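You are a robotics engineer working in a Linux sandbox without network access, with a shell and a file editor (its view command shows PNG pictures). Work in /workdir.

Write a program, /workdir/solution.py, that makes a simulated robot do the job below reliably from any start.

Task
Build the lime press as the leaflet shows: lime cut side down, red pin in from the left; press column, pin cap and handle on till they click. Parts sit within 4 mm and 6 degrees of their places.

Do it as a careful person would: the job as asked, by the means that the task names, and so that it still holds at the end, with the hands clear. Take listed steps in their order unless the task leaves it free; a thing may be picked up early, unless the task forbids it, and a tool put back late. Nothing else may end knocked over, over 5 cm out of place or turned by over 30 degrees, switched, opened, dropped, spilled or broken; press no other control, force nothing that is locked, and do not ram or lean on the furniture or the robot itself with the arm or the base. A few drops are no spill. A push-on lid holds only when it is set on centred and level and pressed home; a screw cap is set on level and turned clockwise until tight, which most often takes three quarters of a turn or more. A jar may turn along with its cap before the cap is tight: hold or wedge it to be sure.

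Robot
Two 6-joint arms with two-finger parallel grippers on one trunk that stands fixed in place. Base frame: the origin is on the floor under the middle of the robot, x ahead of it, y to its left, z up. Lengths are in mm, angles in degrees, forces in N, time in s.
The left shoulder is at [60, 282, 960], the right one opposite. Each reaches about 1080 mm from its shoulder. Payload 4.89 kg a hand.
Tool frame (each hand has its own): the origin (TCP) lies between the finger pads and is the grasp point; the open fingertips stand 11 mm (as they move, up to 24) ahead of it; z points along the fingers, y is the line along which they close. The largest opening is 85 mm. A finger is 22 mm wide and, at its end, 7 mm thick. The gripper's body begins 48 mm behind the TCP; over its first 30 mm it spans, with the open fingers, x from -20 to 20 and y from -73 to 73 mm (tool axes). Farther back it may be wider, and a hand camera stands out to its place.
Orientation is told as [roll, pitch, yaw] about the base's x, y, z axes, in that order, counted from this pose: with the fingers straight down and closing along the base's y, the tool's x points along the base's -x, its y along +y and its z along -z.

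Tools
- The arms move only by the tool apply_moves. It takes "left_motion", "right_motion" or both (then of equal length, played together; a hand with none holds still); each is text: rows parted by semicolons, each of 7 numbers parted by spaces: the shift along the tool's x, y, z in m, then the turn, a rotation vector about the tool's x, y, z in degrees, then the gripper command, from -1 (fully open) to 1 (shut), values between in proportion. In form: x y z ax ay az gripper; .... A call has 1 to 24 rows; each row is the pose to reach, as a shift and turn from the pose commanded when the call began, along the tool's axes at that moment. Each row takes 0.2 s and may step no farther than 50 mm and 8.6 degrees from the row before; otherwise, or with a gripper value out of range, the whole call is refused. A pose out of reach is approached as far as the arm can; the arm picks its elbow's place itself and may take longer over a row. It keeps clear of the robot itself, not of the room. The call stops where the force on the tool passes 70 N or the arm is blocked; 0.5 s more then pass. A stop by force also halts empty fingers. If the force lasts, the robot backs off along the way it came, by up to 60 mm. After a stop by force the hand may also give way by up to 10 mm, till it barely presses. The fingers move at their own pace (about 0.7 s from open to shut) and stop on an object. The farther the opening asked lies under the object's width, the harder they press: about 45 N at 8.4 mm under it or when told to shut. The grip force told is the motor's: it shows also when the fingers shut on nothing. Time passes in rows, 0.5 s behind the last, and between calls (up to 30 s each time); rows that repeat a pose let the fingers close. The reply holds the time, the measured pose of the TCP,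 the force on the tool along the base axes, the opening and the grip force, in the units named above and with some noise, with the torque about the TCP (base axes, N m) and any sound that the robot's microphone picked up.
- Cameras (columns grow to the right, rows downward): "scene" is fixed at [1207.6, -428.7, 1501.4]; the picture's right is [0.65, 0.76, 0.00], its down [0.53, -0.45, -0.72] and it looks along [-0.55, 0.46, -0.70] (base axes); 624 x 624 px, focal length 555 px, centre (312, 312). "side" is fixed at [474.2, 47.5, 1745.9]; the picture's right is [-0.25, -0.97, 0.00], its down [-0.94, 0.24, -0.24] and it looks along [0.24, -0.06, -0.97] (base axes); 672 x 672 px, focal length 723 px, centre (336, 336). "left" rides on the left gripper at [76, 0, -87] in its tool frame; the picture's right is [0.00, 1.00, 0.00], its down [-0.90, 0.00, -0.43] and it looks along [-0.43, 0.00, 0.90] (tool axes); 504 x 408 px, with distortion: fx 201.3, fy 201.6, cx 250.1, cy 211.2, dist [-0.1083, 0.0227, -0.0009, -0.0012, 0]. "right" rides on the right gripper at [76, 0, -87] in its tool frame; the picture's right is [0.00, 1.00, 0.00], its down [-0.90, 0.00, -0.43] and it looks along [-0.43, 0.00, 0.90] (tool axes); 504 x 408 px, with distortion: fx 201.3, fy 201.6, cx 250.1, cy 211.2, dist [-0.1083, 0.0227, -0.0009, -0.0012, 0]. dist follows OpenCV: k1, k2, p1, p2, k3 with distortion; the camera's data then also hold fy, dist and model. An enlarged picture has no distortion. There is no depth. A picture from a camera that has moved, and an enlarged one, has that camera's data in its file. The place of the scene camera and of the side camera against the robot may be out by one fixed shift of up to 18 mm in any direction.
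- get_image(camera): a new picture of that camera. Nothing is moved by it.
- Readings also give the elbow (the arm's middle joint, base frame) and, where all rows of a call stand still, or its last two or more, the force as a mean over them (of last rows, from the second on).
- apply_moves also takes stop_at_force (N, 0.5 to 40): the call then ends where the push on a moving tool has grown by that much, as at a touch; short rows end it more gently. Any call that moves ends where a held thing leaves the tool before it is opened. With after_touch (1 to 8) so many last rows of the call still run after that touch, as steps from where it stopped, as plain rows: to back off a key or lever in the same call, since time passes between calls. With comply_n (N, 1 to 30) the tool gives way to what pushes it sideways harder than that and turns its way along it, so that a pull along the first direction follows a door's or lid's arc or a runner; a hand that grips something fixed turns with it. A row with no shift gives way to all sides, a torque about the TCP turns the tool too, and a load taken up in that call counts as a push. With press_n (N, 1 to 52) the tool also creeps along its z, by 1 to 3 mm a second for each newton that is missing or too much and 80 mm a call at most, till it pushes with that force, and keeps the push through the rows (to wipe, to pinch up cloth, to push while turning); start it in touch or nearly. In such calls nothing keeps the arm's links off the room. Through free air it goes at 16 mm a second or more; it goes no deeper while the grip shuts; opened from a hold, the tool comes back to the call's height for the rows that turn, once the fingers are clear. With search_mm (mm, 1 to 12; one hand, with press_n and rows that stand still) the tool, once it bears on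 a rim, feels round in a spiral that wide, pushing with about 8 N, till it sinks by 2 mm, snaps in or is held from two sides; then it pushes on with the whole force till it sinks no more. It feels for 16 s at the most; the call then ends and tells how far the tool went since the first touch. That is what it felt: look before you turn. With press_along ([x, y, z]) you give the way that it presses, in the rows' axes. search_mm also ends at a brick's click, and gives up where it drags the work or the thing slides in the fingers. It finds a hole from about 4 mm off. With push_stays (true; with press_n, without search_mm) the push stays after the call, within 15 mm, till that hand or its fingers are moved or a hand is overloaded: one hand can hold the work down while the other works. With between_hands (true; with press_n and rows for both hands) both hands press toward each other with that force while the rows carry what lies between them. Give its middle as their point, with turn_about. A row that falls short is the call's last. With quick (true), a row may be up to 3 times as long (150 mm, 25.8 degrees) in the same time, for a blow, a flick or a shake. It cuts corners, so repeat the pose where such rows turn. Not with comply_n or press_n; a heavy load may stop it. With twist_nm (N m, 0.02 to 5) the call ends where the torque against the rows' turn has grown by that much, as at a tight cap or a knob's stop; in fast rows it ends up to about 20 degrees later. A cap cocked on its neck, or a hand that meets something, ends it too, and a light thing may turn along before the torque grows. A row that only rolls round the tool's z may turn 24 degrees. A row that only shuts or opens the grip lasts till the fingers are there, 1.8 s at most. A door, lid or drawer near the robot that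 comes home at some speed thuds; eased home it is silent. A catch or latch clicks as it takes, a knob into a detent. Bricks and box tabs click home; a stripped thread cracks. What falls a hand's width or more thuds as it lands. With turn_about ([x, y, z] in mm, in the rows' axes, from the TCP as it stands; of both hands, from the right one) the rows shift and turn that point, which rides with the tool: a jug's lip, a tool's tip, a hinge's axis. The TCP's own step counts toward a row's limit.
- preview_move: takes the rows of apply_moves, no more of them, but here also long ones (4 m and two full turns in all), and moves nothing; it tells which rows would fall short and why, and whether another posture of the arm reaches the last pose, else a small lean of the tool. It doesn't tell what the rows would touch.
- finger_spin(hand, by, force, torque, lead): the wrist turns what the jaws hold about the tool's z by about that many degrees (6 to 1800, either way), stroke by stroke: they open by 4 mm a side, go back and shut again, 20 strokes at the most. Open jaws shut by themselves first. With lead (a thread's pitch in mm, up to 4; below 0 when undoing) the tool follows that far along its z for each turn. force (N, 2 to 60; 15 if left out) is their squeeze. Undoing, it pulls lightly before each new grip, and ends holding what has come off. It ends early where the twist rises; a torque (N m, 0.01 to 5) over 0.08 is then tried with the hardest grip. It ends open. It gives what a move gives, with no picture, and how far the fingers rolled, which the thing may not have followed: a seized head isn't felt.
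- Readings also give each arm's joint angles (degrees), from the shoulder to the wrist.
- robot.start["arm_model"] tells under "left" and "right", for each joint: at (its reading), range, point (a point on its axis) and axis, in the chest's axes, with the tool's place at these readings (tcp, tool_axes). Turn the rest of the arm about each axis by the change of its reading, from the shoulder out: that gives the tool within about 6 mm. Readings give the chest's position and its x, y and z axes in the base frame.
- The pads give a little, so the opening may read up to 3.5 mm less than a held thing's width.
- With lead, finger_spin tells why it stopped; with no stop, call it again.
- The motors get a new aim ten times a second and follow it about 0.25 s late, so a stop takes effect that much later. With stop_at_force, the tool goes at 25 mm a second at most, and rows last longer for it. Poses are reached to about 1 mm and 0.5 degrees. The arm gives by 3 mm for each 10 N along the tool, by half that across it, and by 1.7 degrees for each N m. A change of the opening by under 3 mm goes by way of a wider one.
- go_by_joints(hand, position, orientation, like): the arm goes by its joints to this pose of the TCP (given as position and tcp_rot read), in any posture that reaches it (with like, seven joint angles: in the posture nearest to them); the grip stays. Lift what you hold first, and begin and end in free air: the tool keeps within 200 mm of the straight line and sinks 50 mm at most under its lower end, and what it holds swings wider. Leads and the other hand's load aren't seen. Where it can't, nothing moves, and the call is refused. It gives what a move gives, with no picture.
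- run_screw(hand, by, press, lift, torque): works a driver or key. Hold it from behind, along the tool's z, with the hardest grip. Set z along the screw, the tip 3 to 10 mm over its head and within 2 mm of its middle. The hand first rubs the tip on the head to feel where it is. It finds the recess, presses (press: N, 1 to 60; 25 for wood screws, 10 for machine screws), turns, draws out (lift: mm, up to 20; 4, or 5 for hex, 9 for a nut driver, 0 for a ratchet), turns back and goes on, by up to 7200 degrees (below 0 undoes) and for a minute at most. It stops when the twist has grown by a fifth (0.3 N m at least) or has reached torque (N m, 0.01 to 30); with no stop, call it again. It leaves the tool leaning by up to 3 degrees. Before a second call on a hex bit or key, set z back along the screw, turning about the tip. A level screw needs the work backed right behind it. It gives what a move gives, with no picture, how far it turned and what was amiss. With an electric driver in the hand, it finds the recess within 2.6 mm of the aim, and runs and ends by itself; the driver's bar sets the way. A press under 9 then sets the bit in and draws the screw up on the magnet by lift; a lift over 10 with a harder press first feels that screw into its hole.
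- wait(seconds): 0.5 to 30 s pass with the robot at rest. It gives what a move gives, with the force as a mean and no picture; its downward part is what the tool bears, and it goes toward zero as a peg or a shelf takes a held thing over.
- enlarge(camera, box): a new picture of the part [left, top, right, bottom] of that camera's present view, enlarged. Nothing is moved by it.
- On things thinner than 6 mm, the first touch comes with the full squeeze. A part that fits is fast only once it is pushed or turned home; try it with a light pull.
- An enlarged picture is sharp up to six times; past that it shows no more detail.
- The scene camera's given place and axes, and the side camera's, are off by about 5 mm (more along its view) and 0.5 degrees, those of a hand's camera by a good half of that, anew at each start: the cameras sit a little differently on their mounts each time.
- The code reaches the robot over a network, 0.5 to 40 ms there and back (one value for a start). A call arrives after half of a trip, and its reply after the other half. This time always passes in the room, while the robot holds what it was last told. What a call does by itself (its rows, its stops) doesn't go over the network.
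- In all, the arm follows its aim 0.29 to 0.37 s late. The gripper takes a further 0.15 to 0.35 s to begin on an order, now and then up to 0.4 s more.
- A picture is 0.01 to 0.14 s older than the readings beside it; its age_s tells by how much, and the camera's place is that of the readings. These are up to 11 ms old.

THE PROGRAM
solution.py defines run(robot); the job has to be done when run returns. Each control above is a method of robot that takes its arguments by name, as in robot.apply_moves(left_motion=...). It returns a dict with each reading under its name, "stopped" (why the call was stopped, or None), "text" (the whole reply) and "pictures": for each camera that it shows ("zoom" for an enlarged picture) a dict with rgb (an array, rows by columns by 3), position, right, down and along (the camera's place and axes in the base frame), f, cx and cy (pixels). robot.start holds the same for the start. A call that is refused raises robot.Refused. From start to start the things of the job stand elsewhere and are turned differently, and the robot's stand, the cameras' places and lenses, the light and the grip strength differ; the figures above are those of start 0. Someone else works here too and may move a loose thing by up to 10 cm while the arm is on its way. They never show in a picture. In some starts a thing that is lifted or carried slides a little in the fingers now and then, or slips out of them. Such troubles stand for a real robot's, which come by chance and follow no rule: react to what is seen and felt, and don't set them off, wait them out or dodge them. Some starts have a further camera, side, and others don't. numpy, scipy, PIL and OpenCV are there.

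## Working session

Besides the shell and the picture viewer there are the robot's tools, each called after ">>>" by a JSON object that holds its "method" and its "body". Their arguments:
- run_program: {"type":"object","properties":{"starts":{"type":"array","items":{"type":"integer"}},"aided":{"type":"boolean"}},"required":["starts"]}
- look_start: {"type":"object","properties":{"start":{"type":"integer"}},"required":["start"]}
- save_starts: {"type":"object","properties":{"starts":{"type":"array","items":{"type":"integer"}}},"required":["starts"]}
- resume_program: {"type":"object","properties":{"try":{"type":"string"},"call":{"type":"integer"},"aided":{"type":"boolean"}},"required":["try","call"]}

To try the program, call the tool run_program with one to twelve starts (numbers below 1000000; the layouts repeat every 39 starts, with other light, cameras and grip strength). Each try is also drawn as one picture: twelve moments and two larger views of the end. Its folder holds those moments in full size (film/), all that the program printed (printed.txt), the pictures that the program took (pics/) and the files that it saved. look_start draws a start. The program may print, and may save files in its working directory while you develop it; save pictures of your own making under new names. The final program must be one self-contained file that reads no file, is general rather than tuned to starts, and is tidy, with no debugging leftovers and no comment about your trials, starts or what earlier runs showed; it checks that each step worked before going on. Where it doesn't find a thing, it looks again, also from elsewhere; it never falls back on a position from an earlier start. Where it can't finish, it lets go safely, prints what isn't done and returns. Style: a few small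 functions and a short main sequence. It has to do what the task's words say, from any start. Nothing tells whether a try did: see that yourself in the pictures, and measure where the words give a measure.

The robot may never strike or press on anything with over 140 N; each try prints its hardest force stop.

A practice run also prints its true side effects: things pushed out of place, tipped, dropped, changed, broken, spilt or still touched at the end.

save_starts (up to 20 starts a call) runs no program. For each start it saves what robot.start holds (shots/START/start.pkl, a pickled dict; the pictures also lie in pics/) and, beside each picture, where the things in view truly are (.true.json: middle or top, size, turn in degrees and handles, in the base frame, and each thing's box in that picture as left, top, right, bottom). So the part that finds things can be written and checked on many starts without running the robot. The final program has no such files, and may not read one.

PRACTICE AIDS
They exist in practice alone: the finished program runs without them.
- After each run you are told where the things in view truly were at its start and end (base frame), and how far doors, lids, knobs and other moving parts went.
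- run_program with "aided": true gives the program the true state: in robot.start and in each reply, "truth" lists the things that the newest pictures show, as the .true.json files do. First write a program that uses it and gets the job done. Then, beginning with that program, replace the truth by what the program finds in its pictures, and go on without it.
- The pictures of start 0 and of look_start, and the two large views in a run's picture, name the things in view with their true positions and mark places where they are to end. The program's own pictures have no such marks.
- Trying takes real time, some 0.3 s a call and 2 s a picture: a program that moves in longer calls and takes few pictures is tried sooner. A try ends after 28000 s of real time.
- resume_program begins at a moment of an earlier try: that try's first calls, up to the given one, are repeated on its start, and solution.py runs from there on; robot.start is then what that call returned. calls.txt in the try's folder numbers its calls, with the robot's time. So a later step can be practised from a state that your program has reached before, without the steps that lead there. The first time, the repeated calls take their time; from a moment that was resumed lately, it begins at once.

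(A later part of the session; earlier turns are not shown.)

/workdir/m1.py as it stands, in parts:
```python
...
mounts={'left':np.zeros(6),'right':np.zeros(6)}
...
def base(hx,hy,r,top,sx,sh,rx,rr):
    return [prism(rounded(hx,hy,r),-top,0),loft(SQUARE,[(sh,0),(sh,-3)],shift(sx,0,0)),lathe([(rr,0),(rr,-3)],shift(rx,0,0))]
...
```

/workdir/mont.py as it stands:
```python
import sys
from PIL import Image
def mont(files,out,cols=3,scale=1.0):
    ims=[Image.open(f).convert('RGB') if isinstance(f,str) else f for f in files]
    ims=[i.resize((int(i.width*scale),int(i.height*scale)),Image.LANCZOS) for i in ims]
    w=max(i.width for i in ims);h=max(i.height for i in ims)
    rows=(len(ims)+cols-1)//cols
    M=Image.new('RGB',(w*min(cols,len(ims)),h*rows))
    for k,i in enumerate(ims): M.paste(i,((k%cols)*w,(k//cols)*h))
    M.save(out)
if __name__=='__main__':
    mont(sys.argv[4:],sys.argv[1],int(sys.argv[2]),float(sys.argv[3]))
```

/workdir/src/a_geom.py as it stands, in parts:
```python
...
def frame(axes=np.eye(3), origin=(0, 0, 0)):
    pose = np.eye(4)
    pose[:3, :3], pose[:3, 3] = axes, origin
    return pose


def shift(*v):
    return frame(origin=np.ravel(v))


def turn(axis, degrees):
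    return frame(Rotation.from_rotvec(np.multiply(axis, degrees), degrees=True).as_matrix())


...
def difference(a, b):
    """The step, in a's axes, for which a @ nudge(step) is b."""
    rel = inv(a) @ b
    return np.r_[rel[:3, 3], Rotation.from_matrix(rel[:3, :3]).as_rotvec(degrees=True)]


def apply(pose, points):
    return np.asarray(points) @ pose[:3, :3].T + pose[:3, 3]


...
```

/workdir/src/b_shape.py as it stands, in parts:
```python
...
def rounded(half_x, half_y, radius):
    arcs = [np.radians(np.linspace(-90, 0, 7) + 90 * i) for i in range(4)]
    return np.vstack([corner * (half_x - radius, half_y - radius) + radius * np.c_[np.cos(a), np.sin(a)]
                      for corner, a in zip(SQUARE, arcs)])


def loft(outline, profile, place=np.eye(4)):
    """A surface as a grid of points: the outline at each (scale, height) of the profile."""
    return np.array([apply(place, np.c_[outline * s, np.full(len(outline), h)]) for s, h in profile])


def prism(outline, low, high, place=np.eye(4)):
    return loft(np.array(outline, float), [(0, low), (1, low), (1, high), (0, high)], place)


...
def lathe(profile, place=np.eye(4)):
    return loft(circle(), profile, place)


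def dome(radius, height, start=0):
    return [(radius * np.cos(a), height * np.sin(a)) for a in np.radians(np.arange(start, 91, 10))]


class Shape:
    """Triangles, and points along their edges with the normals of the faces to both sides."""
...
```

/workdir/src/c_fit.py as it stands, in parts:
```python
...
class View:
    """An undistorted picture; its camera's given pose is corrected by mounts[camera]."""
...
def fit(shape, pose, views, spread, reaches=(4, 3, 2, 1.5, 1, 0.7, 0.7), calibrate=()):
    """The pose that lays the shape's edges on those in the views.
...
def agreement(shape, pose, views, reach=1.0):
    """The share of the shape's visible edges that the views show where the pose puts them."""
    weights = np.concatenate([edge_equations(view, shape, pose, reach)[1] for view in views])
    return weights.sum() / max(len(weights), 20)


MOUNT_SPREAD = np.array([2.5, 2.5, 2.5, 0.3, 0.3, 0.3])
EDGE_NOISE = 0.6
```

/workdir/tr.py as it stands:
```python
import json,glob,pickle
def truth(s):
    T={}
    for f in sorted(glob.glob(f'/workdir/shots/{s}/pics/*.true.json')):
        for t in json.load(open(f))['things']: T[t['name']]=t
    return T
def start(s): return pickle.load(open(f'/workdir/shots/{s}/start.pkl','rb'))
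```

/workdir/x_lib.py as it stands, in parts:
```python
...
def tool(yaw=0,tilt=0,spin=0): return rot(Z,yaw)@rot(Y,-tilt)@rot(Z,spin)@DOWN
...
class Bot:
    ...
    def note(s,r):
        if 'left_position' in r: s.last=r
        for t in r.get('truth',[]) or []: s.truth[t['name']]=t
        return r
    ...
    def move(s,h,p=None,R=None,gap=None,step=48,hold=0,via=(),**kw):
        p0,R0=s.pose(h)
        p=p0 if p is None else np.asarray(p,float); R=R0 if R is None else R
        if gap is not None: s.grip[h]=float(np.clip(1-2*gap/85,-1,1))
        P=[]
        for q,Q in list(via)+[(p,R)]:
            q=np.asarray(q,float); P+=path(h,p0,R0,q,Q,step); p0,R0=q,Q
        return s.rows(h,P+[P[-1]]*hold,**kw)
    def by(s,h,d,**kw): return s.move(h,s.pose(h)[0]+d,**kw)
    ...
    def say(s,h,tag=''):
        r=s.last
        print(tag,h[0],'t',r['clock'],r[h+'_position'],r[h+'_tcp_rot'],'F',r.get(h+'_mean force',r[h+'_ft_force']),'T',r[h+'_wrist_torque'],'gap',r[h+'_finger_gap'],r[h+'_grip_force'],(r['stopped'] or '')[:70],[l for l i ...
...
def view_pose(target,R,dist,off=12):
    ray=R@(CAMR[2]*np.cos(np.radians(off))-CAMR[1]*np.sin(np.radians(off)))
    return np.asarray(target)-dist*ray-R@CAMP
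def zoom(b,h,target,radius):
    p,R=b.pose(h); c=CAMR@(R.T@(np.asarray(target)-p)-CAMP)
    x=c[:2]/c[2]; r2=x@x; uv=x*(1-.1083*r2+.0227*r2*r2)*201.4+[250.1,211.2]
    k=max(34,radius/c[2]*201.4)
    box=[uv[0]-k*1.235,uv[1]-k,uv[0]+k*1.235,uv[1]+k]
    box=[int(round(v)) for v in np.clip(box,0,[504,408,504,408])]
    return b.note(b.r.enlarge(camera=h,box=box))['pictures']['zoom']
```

```bash
cd /workdir; cat > m5.py <<'E'
from m1 import *
from tr import truth
d=dict(hx=84.9,hy=54.9,r=13.9,top=17.8,sx=55.01,sh=15.5,rx=-20.01,rr=26.01)
s=Shape(*base(**d))
for st in (0,30,21):
    log=pickle.load(open(f'runs/008_start{st}/log.pkl','rb')); t=truth(st)['press base']
    pose=shift(*t['centre'][:2],757.5)@turn(Z,t['yaw']+90)
    for h in ('left','right'):
      for fs in (0.98,0.99,1,1.01,1.02):
        mounts[h][:]=0
        vs=[View(h,p,mounts) for k,hh,p in log if k=='base' and hh==h]
        for v in vs: v.f*=fs
        p=fit(s,pose,vs,[10,10,5,0,0,5],reaches=(12,12,8,6,4,3,2,1,1,1),calibrate=(h,))
        D=np.array([difference(p,fit(s,p,[v],[5,5,5,0,0,5])) for v in vs])[:,[0,1,2,5]]
        print(st,h,fs,difference(pose,p)[[0,1,2,5]],mounts[h],'%.3f'%agreement(s,p,vs),D.std(0))
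E
python3 m5.py
```

```text
0 left 0.98 [ 0.21 -0.29 -0.77 -0.35] [ 2.82  0.43  4.95  0.   -0.28  0.07] 0.668 [0.07 0.07 0.27 0.11]
0 left 0.99 [ 0.16 -0.32 -0.68 -0.31] [ 2.66  0.4   2.5  -0.01 -0.23  0.02] 0.680 [0.08 0.07 0.22 0.13]
0 left 1 [ 0.14 -0.31 -0.66 -0.33] [ 2.71  0.42  0.16 -0.01 -0.24  0.04] 0.690 [0.1  0.09 0.25 0.12]
0 left 1.01 [ 0.13 -0.3  -0.72 -0.32] [ 2.72  0.55 -2.11  0.02 -0.24  0.04] 0.689 [0.12 0.11 0.3  0.12]
0 left 1.02 [ 0.13 -0.3  -0.82 -0.3 ] [ 2.68  0.75 -4.35  0.06 -0.23  0.02] 0.679 [0.16 0.13 0.38 0.12]
0 right 0.98 [-0.54  0.76 -0.52 -0.11] [ 0.59 -2.2  13.07  0.34  0.1  -0.15] 0.642 [0.11 0.07 0.28 0.09]
0 right 0.99 [-0.57  0.73 -0.66 -0.15] [ 0.6  -2.11 10.83  0.37  0.09 -0.14] 0.657 [0.08 0.11 0.21 0.1 ]
0 right 1 [-0.58  0.74 -0.76 -0.17] [ 0.67 -2.01  8.64  0.39  0.07 -0.12] 0.671 [0.08 0.12 0.19 0.1 ]
0 right 1.01 [-0.59  0.75 -0.89 -0.18] [ 0.76 -1.87  6.47  0.42  0.04 -0.1 ] 0.675 [0.09 0.12 0.17 0.1 ]
0 right 1.02 [-0.59  0.76 -1.02 -0.19] [ 0.81 -1.68  4.29  0.47  0.03 -0.1 ] 0.667 [0.12 0.13 0.18 0.1 ]
30 left 0.98 [-1.06  0.04 -0.49  0.19] [-1.7   2.81  2.82 -0.17 -0.23 -0.27] 0.627 [0.19 0.18 0.71 0.14]
30 left 0.99 [-1.02  0.03 -0.56  0.17] [-1.63  3.22  0.55 -0.08 -0.24 -0.25] 0.644 [0.14 0.17 0.48 0.12]
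30 left 1 [-0.99  0.02 -0.65  0.11] [-1.5   3.72 -1.76  0.03 -0.28 -0.21] 0.649 [0.14 0.16 0.37 0.11]
30 left 1.01 [-0.98  0.03 -0.73  0.05] [-1.4   4.15 -4.11  0.12 -0.31 -0.17] 0.638 [0.19 0.15 0.5  0.1 ]
30 left 1.02 [-0.98  0.04 -0.78 -0.  ] [-1.3   4.69 -6.51  0.23 -0.33 -0.13] 0.618 [0.27 0.14 0.76 0.09]
30 right 0.98 [-0.32  0.74 -0.68  0.28] [ 0.4   3.52  1.   -0.44  0.21 -0.29] 0.660 [0.12 0.09 0.57 0.12]
30 right 0.99 [-0.29  0.78 -0.67  0.25] [ 0.47  4.02 -1.29 -0.34  0.18 -0.26] 0.684 [0.09 0.09 0.35 0.11]
30 right 1 [-0.27  0.8  -0.72  0.21] [ 0.5   4.5  -3.58 -0.24  0.16 -0.22] 0.689 [0.11 0.09 0.31 0.1 ]
30 right 1.01 [-0.25  0.78 -0.84  0.22] [ 0.49  4.8  -5.92 -0.17  0.15 -0.21] 0.672 [0.18 0.1  0.51 0.1 ]
30 right 1.02 [-0.24  0.79 -0.93  0.21] [ 0.53  5.06 -8.24 -0.11  0.14 -0.21] 0.651 [0.27 0.11 0.77 0.09]
21 left 0.98 [-0.57  0.39 -0.61 -0.07] [ 0.78  0.16  3.17 -0.12 -0.06 -0.06] 0.622 [0.22 0.09 0.52 0.11]
21 left 0.99 [-0.58  0.4  -0.63 -0.07] [ 0.81  0.38  0.88 -0.07 -0.07 -0.06] 0.650 [0.15 0.11 0.25 0.1 ]
21 left 1 [-0.58  0.41 -0.76 -0.05] [ 0.74  0.79 -1.37  0.02 -0.05 -0.08] 0.661 [0.16 0.1  0.2  0.1 ]
21 left 1.01 [-0.57  0.41 -0.94 -0.01] [ 0.71  1.17 -3.62  0.11 -0.03 -0.11] 0.648 [0.23 0.1  0.49 0.1 ]
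21 left 1.02 [-0.55  0.41 -1.11  0.01] [ 0.63  1.51 -5.85  0.19 -0.01 -0.12] 0.626 [0.33 0.1  0.82 0.09]
21 right 0.98 [ 0.34  0.99 -0.51 -0.06] [-1.52  1.15  6.15 -0.39 -0.47  0.07] 0.637 [0.14 0.1  0.47 0.08]
21 right 0.99 [ 0.34  0.97 -0.64 -0.06] [-1.57  1.52  4.01 -0.31 -0.46  0.08] 0.663 [0.09 0.12 0.25 0.08]
21 right 1 [ 0.34  0.97 -0.79 -0.05] [-1.67  1.9   1.85 -0.22 -0.44  0.07] 0.666 [0.13 0.13 0.3  0.08]
21 right 1.01 [ 0.35  0.97 -0.96 -0.02] [-1.8   2.12 -0.35 -0.16 -0.4   0.06] 0.657 [0.24 0.14 0.55 0.08]
21 right 1.02 [ 0.36  0.96 -1.17  0.04] [-1.94  2.51 -2.56 -0.07 -0.36  0.01] 0.629 [0.34 0.14 0.86 0.08]
```

```bash
cd /workdir; sed -i 's/MOUNT_SPREAD = np.array(\[2.5, 2.5, 2.5,/MOUNT_SPREAD = np.array([2.5, 2.5, 5.0,/' src/c_fit.py
cat > src/d_parts.py <<'E'

# ---------------------------------------------------------------- the parts
# Each part's axes are those of the built press: x from the handle to the column, y to the left, z up.

CHEEK = [(-15, -118.3), (-15, -140), (-10, -145), (10, -145), (15, -140), (15, -118.3)]
SHAPES = {
    "base": Shape(prism(rounded(84.9, 54.9, 13.9), -0.7, 16.8),
                  loft(SQUARE, [(15.5, 16.8), (15.5, 14)], shift(55, 0, 0)),
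                  lathe([(26, 16.8), (26, 14)], shift(-20, 0, 0)), spacing=3),
    "column": Shape(box((-15, 15), (-15, 15), (0, 118.3)), box((-18.8, 18.8), (-18.8, 18.8), (70, 75.2)),
                    prism(CHEEK, 6.3, 15, ALONG_Y), prism(CHEEK, -15, -6.3, ALONG_Y),
                    box((10, 15), (-6.3, 6.3), (118.3, 128.4)), box((-15, -10), (-6.3, 6.3), (118.3, 128.4)),
                    lathe([(4.3, -15), (4.3, 15)], shift(0, 0, 133.2) @ ALONG_Y)),
    "beaker": Shape(lathe([(0, 0), (24.5, 0), (24.5, 52), (22.3, 52), (22.3, 3), (0, 3)])),
    "bracket": Shape(loft(SQUARE, [(15.5, 0), (19.4, 0), (19.4, 33.6), (15.5, 33.6), (15.5, 0)]),
                     lathe([(26.2, 0), (31.8, 0), (31.8, 11), (26.2, 11), (26.2, 0)], shift(-75, 0, 0)),
                     box((-45, -19.4), (-9, 9), (0, 11))),
    "funnel": Shape(lathe([(0, 0), (6, 0), (25.6, 12), (25.6, 22), (29.5, 22), (29.5, 32), (26.5, 32), (26.5, 25),
                           (22, 25), (22, 12.2), (3, 1)])),
    "strainer": Shape(lathe([(0, 0), (25.3, 0), (25.3, 16), (22, 16), (22, 10), (0, 10)])),
    "lime": Shape(lathe([(0, 0)] + dome(21, 22))),
    "lever": Shape(lathe([(4.2, -5.8), (10, -5.8), (10, 5.8), (4.2, 5.8), (4.2, -5.8)], ALONG_Y),
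                   prism([(-100, 6.5), (-100, -6.7), (-7, -6.7), (-9.6, 2.7), (-20, 2.7), (-20, 6.5)][::1], -5.8, 5.8, ALONG_Y),
                   lathe([(0, -124), (3.5, -124), (5, -122.5), (5, -100)], ALONG_X),
                   lathe([(0, 0)] + dome(21, 13), shift(-75, 0, -18))),
    "pin": Shape(lathe([(0, -42), (2.4, -42), (4, -40.3), (4, 0), (10.9, 0), (10.9, 13.5), (0, 13.5)], ALONG_Y)),
    "cap": Shape(lathe([(0, -16), (10, -16), (11, -15), (11, 0), (5.4, 0), (4, -2), (4, -9), (0, -9)], ALONG_Y)),
    "handle": Shape(lathe([(0, -69.5), (10.5, -69.5), (12, -66.5), (12, -3), (10.5, 0), (6.4, 0), (5, -2), (5, -20),
                           (0, -20)], ALONG_X)),
}
E
cat > x_exp.py <<'E'
mounts={'left':np.array([2.71,0.42,0.16,-0.01,-0.24,0.04]),'right':np.array([0.67,-2.01,8.64,0.39,0.07,-0.12])}
def T(b,h): p,R=b.pose(h); return frame(R,p)
def tip(gap): return -32.5+np.sqrt(57.15**2-(gap/2-4.9)**2)
def fingers(b,h):
    g=b.last[h+'_finger_gap']/2; t=tip(2*g)
    gs=[box((-11,11),(s*g,s*(g+8)),(t-38,t)) for s in(1,-1)]+[box((-13,13),(s*(g+7),s*(g+16)),(-50,t-7)) for s in(1,-1)]+[box((-20,20),(-70,70),(-80,-30))]
    return apply(T(b,h),Shape(*gs,spacing=50).triangles)
def see(b,h,name,pose,spread=(5,5,2,0,0,5),centre=None,radius=None,reaches=(4,3,2,1.5,1,.7,.7),extra=()):
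    s=SHAPES[name]; lo,hi=s.points.min(0),s.points.max(0)
    c=apply(pose,(lo+hi)/2 if centre is None else centre)
    scr=np.concatenate([fingers(b,h)]+[apply(p,SHAPES[n].triangles) for n,p in extra])
    v=View(h,zoom(b,h,c,radius or norm(hi-lo)/2),mounts,scr)
    p=fit(s,pose,[v],np.array(spread,float),reaches)
    print('  see',name,np.round(difference(pose,p),2),'%.2f'%agreement(s,p,[v]))
    return p
def mv(b,h,P,**kw): return b.move(h,P[:3,3],P[:3,:3],**kw)
def fly(b,h,P,z=950,**kw): return b.fly(h,P[:3,3],P[:3,:3],z=z,**kw)
def settle(b,h,P,tol=.45):
    for i in range(4):
        e=difference(T(b,h),P)
        if norm(e[:3])<tol and norm(e[3:])<.5: break
        mv(b,h,P,hold=1)
    print('  settle',i,np.round(difference(T(b,h),P),2))
def G(p,yaw=0,tilt=0): return frame(tool(yaw,tilt),p)
def tr(b,*names):
    b.note(b.r.wait(seconds=.5))
    for n in names: t=b.truth[n]; print('  TRUE',n,t['centre'],t['yaw'],t['tilt'],t['foot_top_z'])
def pick(b,h,name,pose,g,width,close=0,lift=60,z=950):
    fly(b,h,pose@g@shift(0,0,-80),gap=85,hold=1,z=z)
    pose=see(b,h,name,pose)
    mv(b,h,pose@g@shift(0,0,-30),gap=min(85,width+16),hold=1)
    mv(b,h,pose@g,step=10,hold=1); b.say(h,'at')
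    held=inv(T(b,h))@pose
    b.move(h,gap=close,hold=1); b.say(h,'shut')
    b.by(h,[0,0,lift],step=20,hold=2); b.say(h,'lift')
    p=see(b,h,name,T(b,h)@held,(1.5,1.5,1.5,2,2,2),reaches=(2,1.5,1,.7,.7))
    return inv(T(b,h))@p
def lookbase(b,h,B,yaw=0,extra=()):
    R=tool(yaw); c=apply(B,(0,0,17)); p=view_pose(c,R,270)
    b.fly(h,p,R,hold=2)
    return see(b,h,'base',B,(3,3,1,0,0,2),radius=100,extra=extra)
E
cat > mk.sh <<'E'
cat src/[a-d]_*.py x_lib.py x_exp.py "$1" > solution.py
E
cat > e1.py <<'E'
def run(robot):
    b=Bot(robot); h='left'
    B=shift(803,11,740)@turn(Z,-11.3)
    B=lookbase(b,h,B,-90)
    held=pick(b,h,'column',shift(638,40.5,740)@turn(Z,-38),G((0,0,112)),30)
    Q=B@shift(55,0,17.5)
    pre=shift(0,0,4)@Q@inv(held)
    fly(b,h,shift(0,0,25)@pre,z=900,hold=1); mv(b,h,pre,hold=1); settle(b,h,pre)
    see(b,h,'column',T(b,h)@held,(1.5,1.5,1.5,2,2,2),reaches=(2,1.5,1,.7,.7))
    b.by(h,[0,0,-20],step=2,stop_at_force=5); b.say(h,'touch'); print(difference(Q,T(b,h)@held))
    for f in (8,15,25,35,45):
        b.move(h,hold=4,press_n=f); b.say(h,'press %d'%f); print(difference(Q,T(b,h)@held))
    tr(b,'press column','press base')
    b.move(h,gap=50,hold=1); b.by(h,[0,0,70]); tr(b,'press column','press base')
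    for z in (5.5,): C=see(b,h,'column',B@shift(55,0,z),(1,1,3,1,1,2)); print(difference(B,C))
    b.fly(h,[600,330,1050],tool(),gap=85)
    h='right'
    B=lookbase(b,h,B,90,[('column',C)])
    held=pick(b,h,'beaker',shift(814,-309,740),G((0,0,48)),49)
    Q=B@shift(-20,0,12.5); pre=shift(0,0,9)@Q@inv(held)
    fly(b,h,shift(0,0,25)@pre,z=900,hold=1); mv(b,h,pre,hold=1); settle(b,h,pre)
    b.by(h,[0,0,-14],step=2,stop_at_force=3); b.say(h,'touch'); print(difference(Q,T(b,h)@held))
    b.move(h,gap=62,hold=1); b.by(h,[0,0,120]); tr(b,'juice beaker')
    b.fly(h,[600,-330,1050],tool(),gap=85)
    h='left'
    B=lookbase(b,h,B,-90,[('column',C),('beaker',Q)])
    held=pick(b,h,'bracket',shift(688.9,253.4,745)@turn(Z,-172.6),G((0,0,35),90+90)@turn(Z,0) if 0 else G((0,0,35),180),39)
    b.say(h)
E
sh mk.sh e1.py
```

```text
(no output)
```

>>> {"method": "run_program", "body": {"starts": [0], "aided": true}}

```text
start 0: the program ran to its end; ended at 75 s after 56 calls; force stops 0; side effects: lp bracket is still touched; picture: runs/009_start0/film.png
truly, at the start (base frame, mm): press base middle [803.0, 11.0, 749.0], turned -101.0 degrees; juice beaker middle [814.0, -309.0, 766.0], turned -137.0 degrees; ring bracket middle [732.0, 260.0, 762.0], turned 98.0 degrees; press funnel middle [952.0, 211.0, 756.0], turned -95.0 degrees; press strainer middle [706.0, -361.0, 748.0], turned -83.0 degrees; key lime half middle [635.0, -40.0, 751.0], turned -61.0 degrees; press lever middle [801.0, -125.0, 759.0], turned -90.0 degrees; pivot pin middle [702.0, 161.0, 756.0], turned 90.0 degrees; press column middle [638.0, 41.0, 812.0], turned 52.0 degrees; pin cap middle [674.0, -135.0, 756.0], turned 92.0 degrees; lever handle middle [702.0, -185.0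, 757.0], turned -90.0 degrees; left press parts tray middle [762.0, 210.0, 754.0], turned -90.0 degrees; right press parts tray middle [762.0, -180.0, 748.0], turned -90.0 degrees
truly, at the end (base frame, mm): press base middle [803.0, 12.0, 749.0], turned -101.0 degrees; juice beaker middle [790.0, -62.0, 773.0], turned -154.0 degrees; ring bracket middle [731.0, 258.0, 823.0], turned 98.0 degrees; press funnel middle [952.0, 211.0, 756.0], turned -95.0 degrees; press strainer middle [706.0, -361.0, 748.0], turned -83.0 degrees; key lime half middle [635.0, -40.0, 751.0], turned -61.0 degrees; press lever middle [801.0, -125.0, 759.0], turned -90.0 degrees; pivot pin middle [702.0, 161.0, 756.0], turned 90.0 degrees; press column middle [857.0, 1.0, 818.0], turned 79.0 degrees; pin cap middle [674.0, -135.0, 756.0], turned 93.0 degrees; lever handle middle [702.0, -185.0, 757.0], turned -90.0 degrees; left press parts tray middle [762.0, 210.0, 754.0], turned -90.0 degrees; right press parts tray middle [762.0, -180.0, 748.0], turned -90.0 degrees
5 l t 27.1 [858.3, 0.6, 858.7] [0.1, 0.0, -11.4] F [-0.8, 3.56, 19.77] T [-0.03, 0.08, -0.16] gap 30.0 44.8  []
[  0.68894478   0.99371013 -10.48427397  -0.20506572  -0.52861471
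  -0.15891327]
press 35 l t 28.8 [858.3, 0.6, 858.7] [0.1, 0.0, -11.5] F [-1.9, 4.27, 29.79] T [-0.22, -0.05, -0.05] gap 30.0 44.7  []
[  0.68820775   0.99415125 -10.48427397  -0.20552705  -0.52843583
  -0.25891245]
press 45 l t 30.4 [858.3, 0.6, 858.7] [0.1, 0.0, -11.5] F [-1.75, 3.49, 39.57] T [-0.68, 0.14, -0.02] gap 30.0 44.8  []
[  0.68820775   0.99415125 -10.48427397  -0.20552705  -0.52843583
  -0.25891245]
  TRUE press column [857.0, 1.0, 818.0] 79.0 0 [746.0, 891.0]
  TRUE press base [803.0, 12.0, 749.0] -101.0 0 [740.0, 758.0]
  TRUE press column [857.0, 1.0, 818.0] 79.0 0 [746.0, 891.0]
  TRUE press base [803.0, 12.0, 749.0] -101.0 0 [740.0, 758.0]
  see column [ 0.04  0.77  0.22 -0.04  0.1  -0.15] 0.45
[ 5.50445279e+01  7.65020252e-01  5.72217366e+00 -3.94585968e-02
  9.72654401e-02 -1.50732111e-01]
  see base [-0.37  2.12  0.37  0.    0.    0.16] 0.67
  see beaker [-1.68 -0.02  1.58 -0.   -0.   -0.33] 0.63
at r t 47.1 [812.6, -307.1, 789.6] [0.1, -0.2, -0.4] F [0.1, -0.3, -0.3] T [-0.03, -0.01, 0.04] gap 65.1 0.1  []
shut r t 49.4 [812.6, -307.1, 789.8] [0.1, -0.2, -0.4] F [0.03, -0.07, 0.18] T [0.0, 0.0, 0.01] gap 49.4 45.1  []
lift r t 51.0 [811.8, -307.5, 848.8] [0.1, -0.2, -0.4] F [-0.72, 0.12, -0.15] T [0.0, 0.02, 0.0] gap 49.4 44.3  []
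  see beaker [-0.58  2.03  0.32  2.24  0.55 -0.36] 0.41
  settle 3 [24.86 89.1  92.16  1.96 -0.61  1.74]
touch r t 59.0 [793.9, -73.5, 899.0] [0.1, -0.6, -9.4] F [-0.3, -2.0, 0.4] T [0.15, -0.14, -0.05] gap 49.4 44.5 stopped in row 4 (right hand): the force on the tool changed by as muc []
[ 27.22402848 -86.08762794  98.48510152   2.23920242   0.19021027
   1.65318374]
  TRUE juice beaker [790.0, -62.0, 773.0] -154.0 25 [736.0, 811.0]
  see base [ 0.4  -1.65  0.19 -0.    0.   -0.15] 0.69
  see bracket [-0.72 -0.31  0.65 -0.   -0.   -0.31] 0.63
at l t 71.8 [689.8, 253.2, 781.1] [0.0, 0.0, 7.3] F [-0.7, -1.5, 0.5] T [0.01, 0.0, 0.03] gap 54.8 0.2  []
shut l t 73.4 [689.8, 253.3, 781.2] [0.0, 0.0, 7.3] F [0.18, -0.09, 0.24] T [-0.05, 0.04, 0.02] gap 39.0 45.3  []
lift l t 75.0 [689.1, 253.0, 842.0] [0.0, 0.1, 7.3] F [-0.2, 0.16, -0.87] T [-0.02, 0.02, -0.05] gap 39.0 44.9  []
  see bracket [1.06 1.6  2.1  1.7  1.13 0.29] 0.51
 l t 75.0 [689.1, 253.0, 842.0] [0.0, 0.1, 7.3] F [-0.2, 0.16, -0.87] T [-0.02, 0.02, -0.05] gap 39.0 44.9  []
```

```bash
cd /workdir; head -32 runs/009*/printed.txt | cut -c1-330
```

```text
  see base [ 0.32 -0.58 -0.06 -0.    0.   -0.2 ] 0.59
  see column [ 0.36 -0.55 -0.69 -0.   -0.   -0.03] 0.49
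at l t 9.5 [637.5, 38.9, 852.9] [0.0, -0.2, -38.0] F [0.3, 0.0, -0.5] T [-0.02, -0.01, 0.02] gap 46.4 0.2  []
shut l t 11.2 [637.5, 39.0, 853.0] [0.0, -0.2, -38.1] F [0.06, -0.05, 0.24] T [-0.03, 0.03, 0.0] gap 30.5 45.4  []
lift l t 12.8 [636.4, 38.6, 911.2] [0.0, -0.2, -38.1] F [-0.07, 0.0, -2.77] T [0.02, -0.03, 0.03] gap 30.0 45.1  []
  see column [ 0.37 -1.64  1.85 -0.3  -0.73 -0.23] 0.57
  settle 3 [-0.26  0.02 -0.08 -0.11 -0.07 -0.16]
  see column [-0.31 -0.06  0.18  0.16  0.01  0.09] 0.57
touch l t 22.2 [858.3, 0.7, 858.7] [0.1, 0.0, -11.4] F [-0.9, 4.6, -3.6] T [-0.32, -0.25, -0.08] gap 30.0 44.8 stopped in row 10 (left hand): the force on the tool changed by as muc ['heard: snap']
[  0.66901005   1.09170302 -10.48427397  -0.20506572  -0.52861471
  -0.15891327]
press 8 l t 23.8 [858.3, 0.6, 858.7] [0.1, 0.0, -11.4] F [-1.43, 4.07, 4.27] T [-0.14, -0.14, -0.19] gap 30.0 45.0  []
[  0.68894478   0.99371013 -10.48427397  -0.20506572  -0.52861471
  -0.15891327]
press 15 l t 25.5 [858.3, 0.6, 858.7] [0.1, 0.0, -11.4] F [-0.75, 3.84, 10.56] T [-0.45, 0.0, -0.09] gap 30.0 44.8  []
[  0.68894478   0.99371013 -10.48427397  -0.20506572  -0.52861471
  -0.15891327]
press 25 l t 27.1 [858.3, 0.6, 858.7] [0.1, 0.0, -11.4] F [-0.8, 3.56, 19.77] T [-0.03, 0.08, -0.16] gap 30.0 44.8  []
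[  0.68894478   0.99371013 -10.48427397  -0.20506572  -0.52861471
  -0.15891327]
press 35 l t 28.8 [858.3, 0.6, 858.7] [0.1, 0.0, -11.5] F [-1.9, 4.27, 29.79] T [-0.22, -0.05, -0.05] gap 30.0 44.7  []
[  0.68820775   0.99415125 -10.48427397  -0.20552705  -0.52843583
  -0.25891245]
press 45 l t 30.4 [858.3, 0.6, 858.7] [0.1, 0.0, -11.5] F [-1.75, 3.49, 39.57] T [-0.68, 0.14, -0.02] gap 30.0 44.8  []
[  0.68820775   0.99415125 -10.48427397  -0.20552705  -0.52843583
  -0.25891245]
  TRUE press column [857.0, 1.0, 818.0] 79.0 0 [746.0, 891.0]
  TRUE press base [803.0, 12.0, 749.0] -101.0 0 [740.0, 758.0]
  TRUE press column [857.0, 1.0, 818.0] 79.0 0 [746.0, 891.0]
  TRUE press base [803.0, 12.0, 749.0] -101.0 0 [740.0, 758.0]
  see column [ 0.04  0.77  0.22 -0.04  0.1  -0.15] 0.45
[ 5.50445279e+01  7.65020252e-01  5.72217366e+00 -3.94585968e-02
```

```bash
cd /workdir; sed -n 36,48p runs/009*/calls.txt | cut -c1-200; ls runs/009*/film runs/009*/pics | grep png | tr '\n' ' '; python3 mont.py v/a.png 3 1 runs/009*/film/0[789]*.png
```

```text
36 51.0 s enlarge
37 53.4 s apply_moves
38 54.2 s apply_moves
39 55.1 s apply_moves
40 55.9 s apply_moves
41 56.8 s apply_moves
42 57.6 s apply_moves
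43 59.0 s apply_moves
44 60.4 s apply_moves
45 61.7 s apply_moves
46 62.7 s wait
47 65.7 s apply_moves
48 66.7 s apply_moves
00_0s.png 01_7s.png 02_13s.png 03_24s.png 04_30s.png 05_36s.png 06_44s.png 07_49s.png 08_55s.png 09_66s.png 10_72s.png 11_75s.png 000_left.png 000_right.png 000_scene.png 000_side.png 002_zoom.png 005_zoom.png 011_zoom.png 018_zoom.png 032_zoom.png 035_zoom.png 038_zoom.png 044_zoom.png 060_zoom.png 062_zoom.png 068_zoom.png 
```

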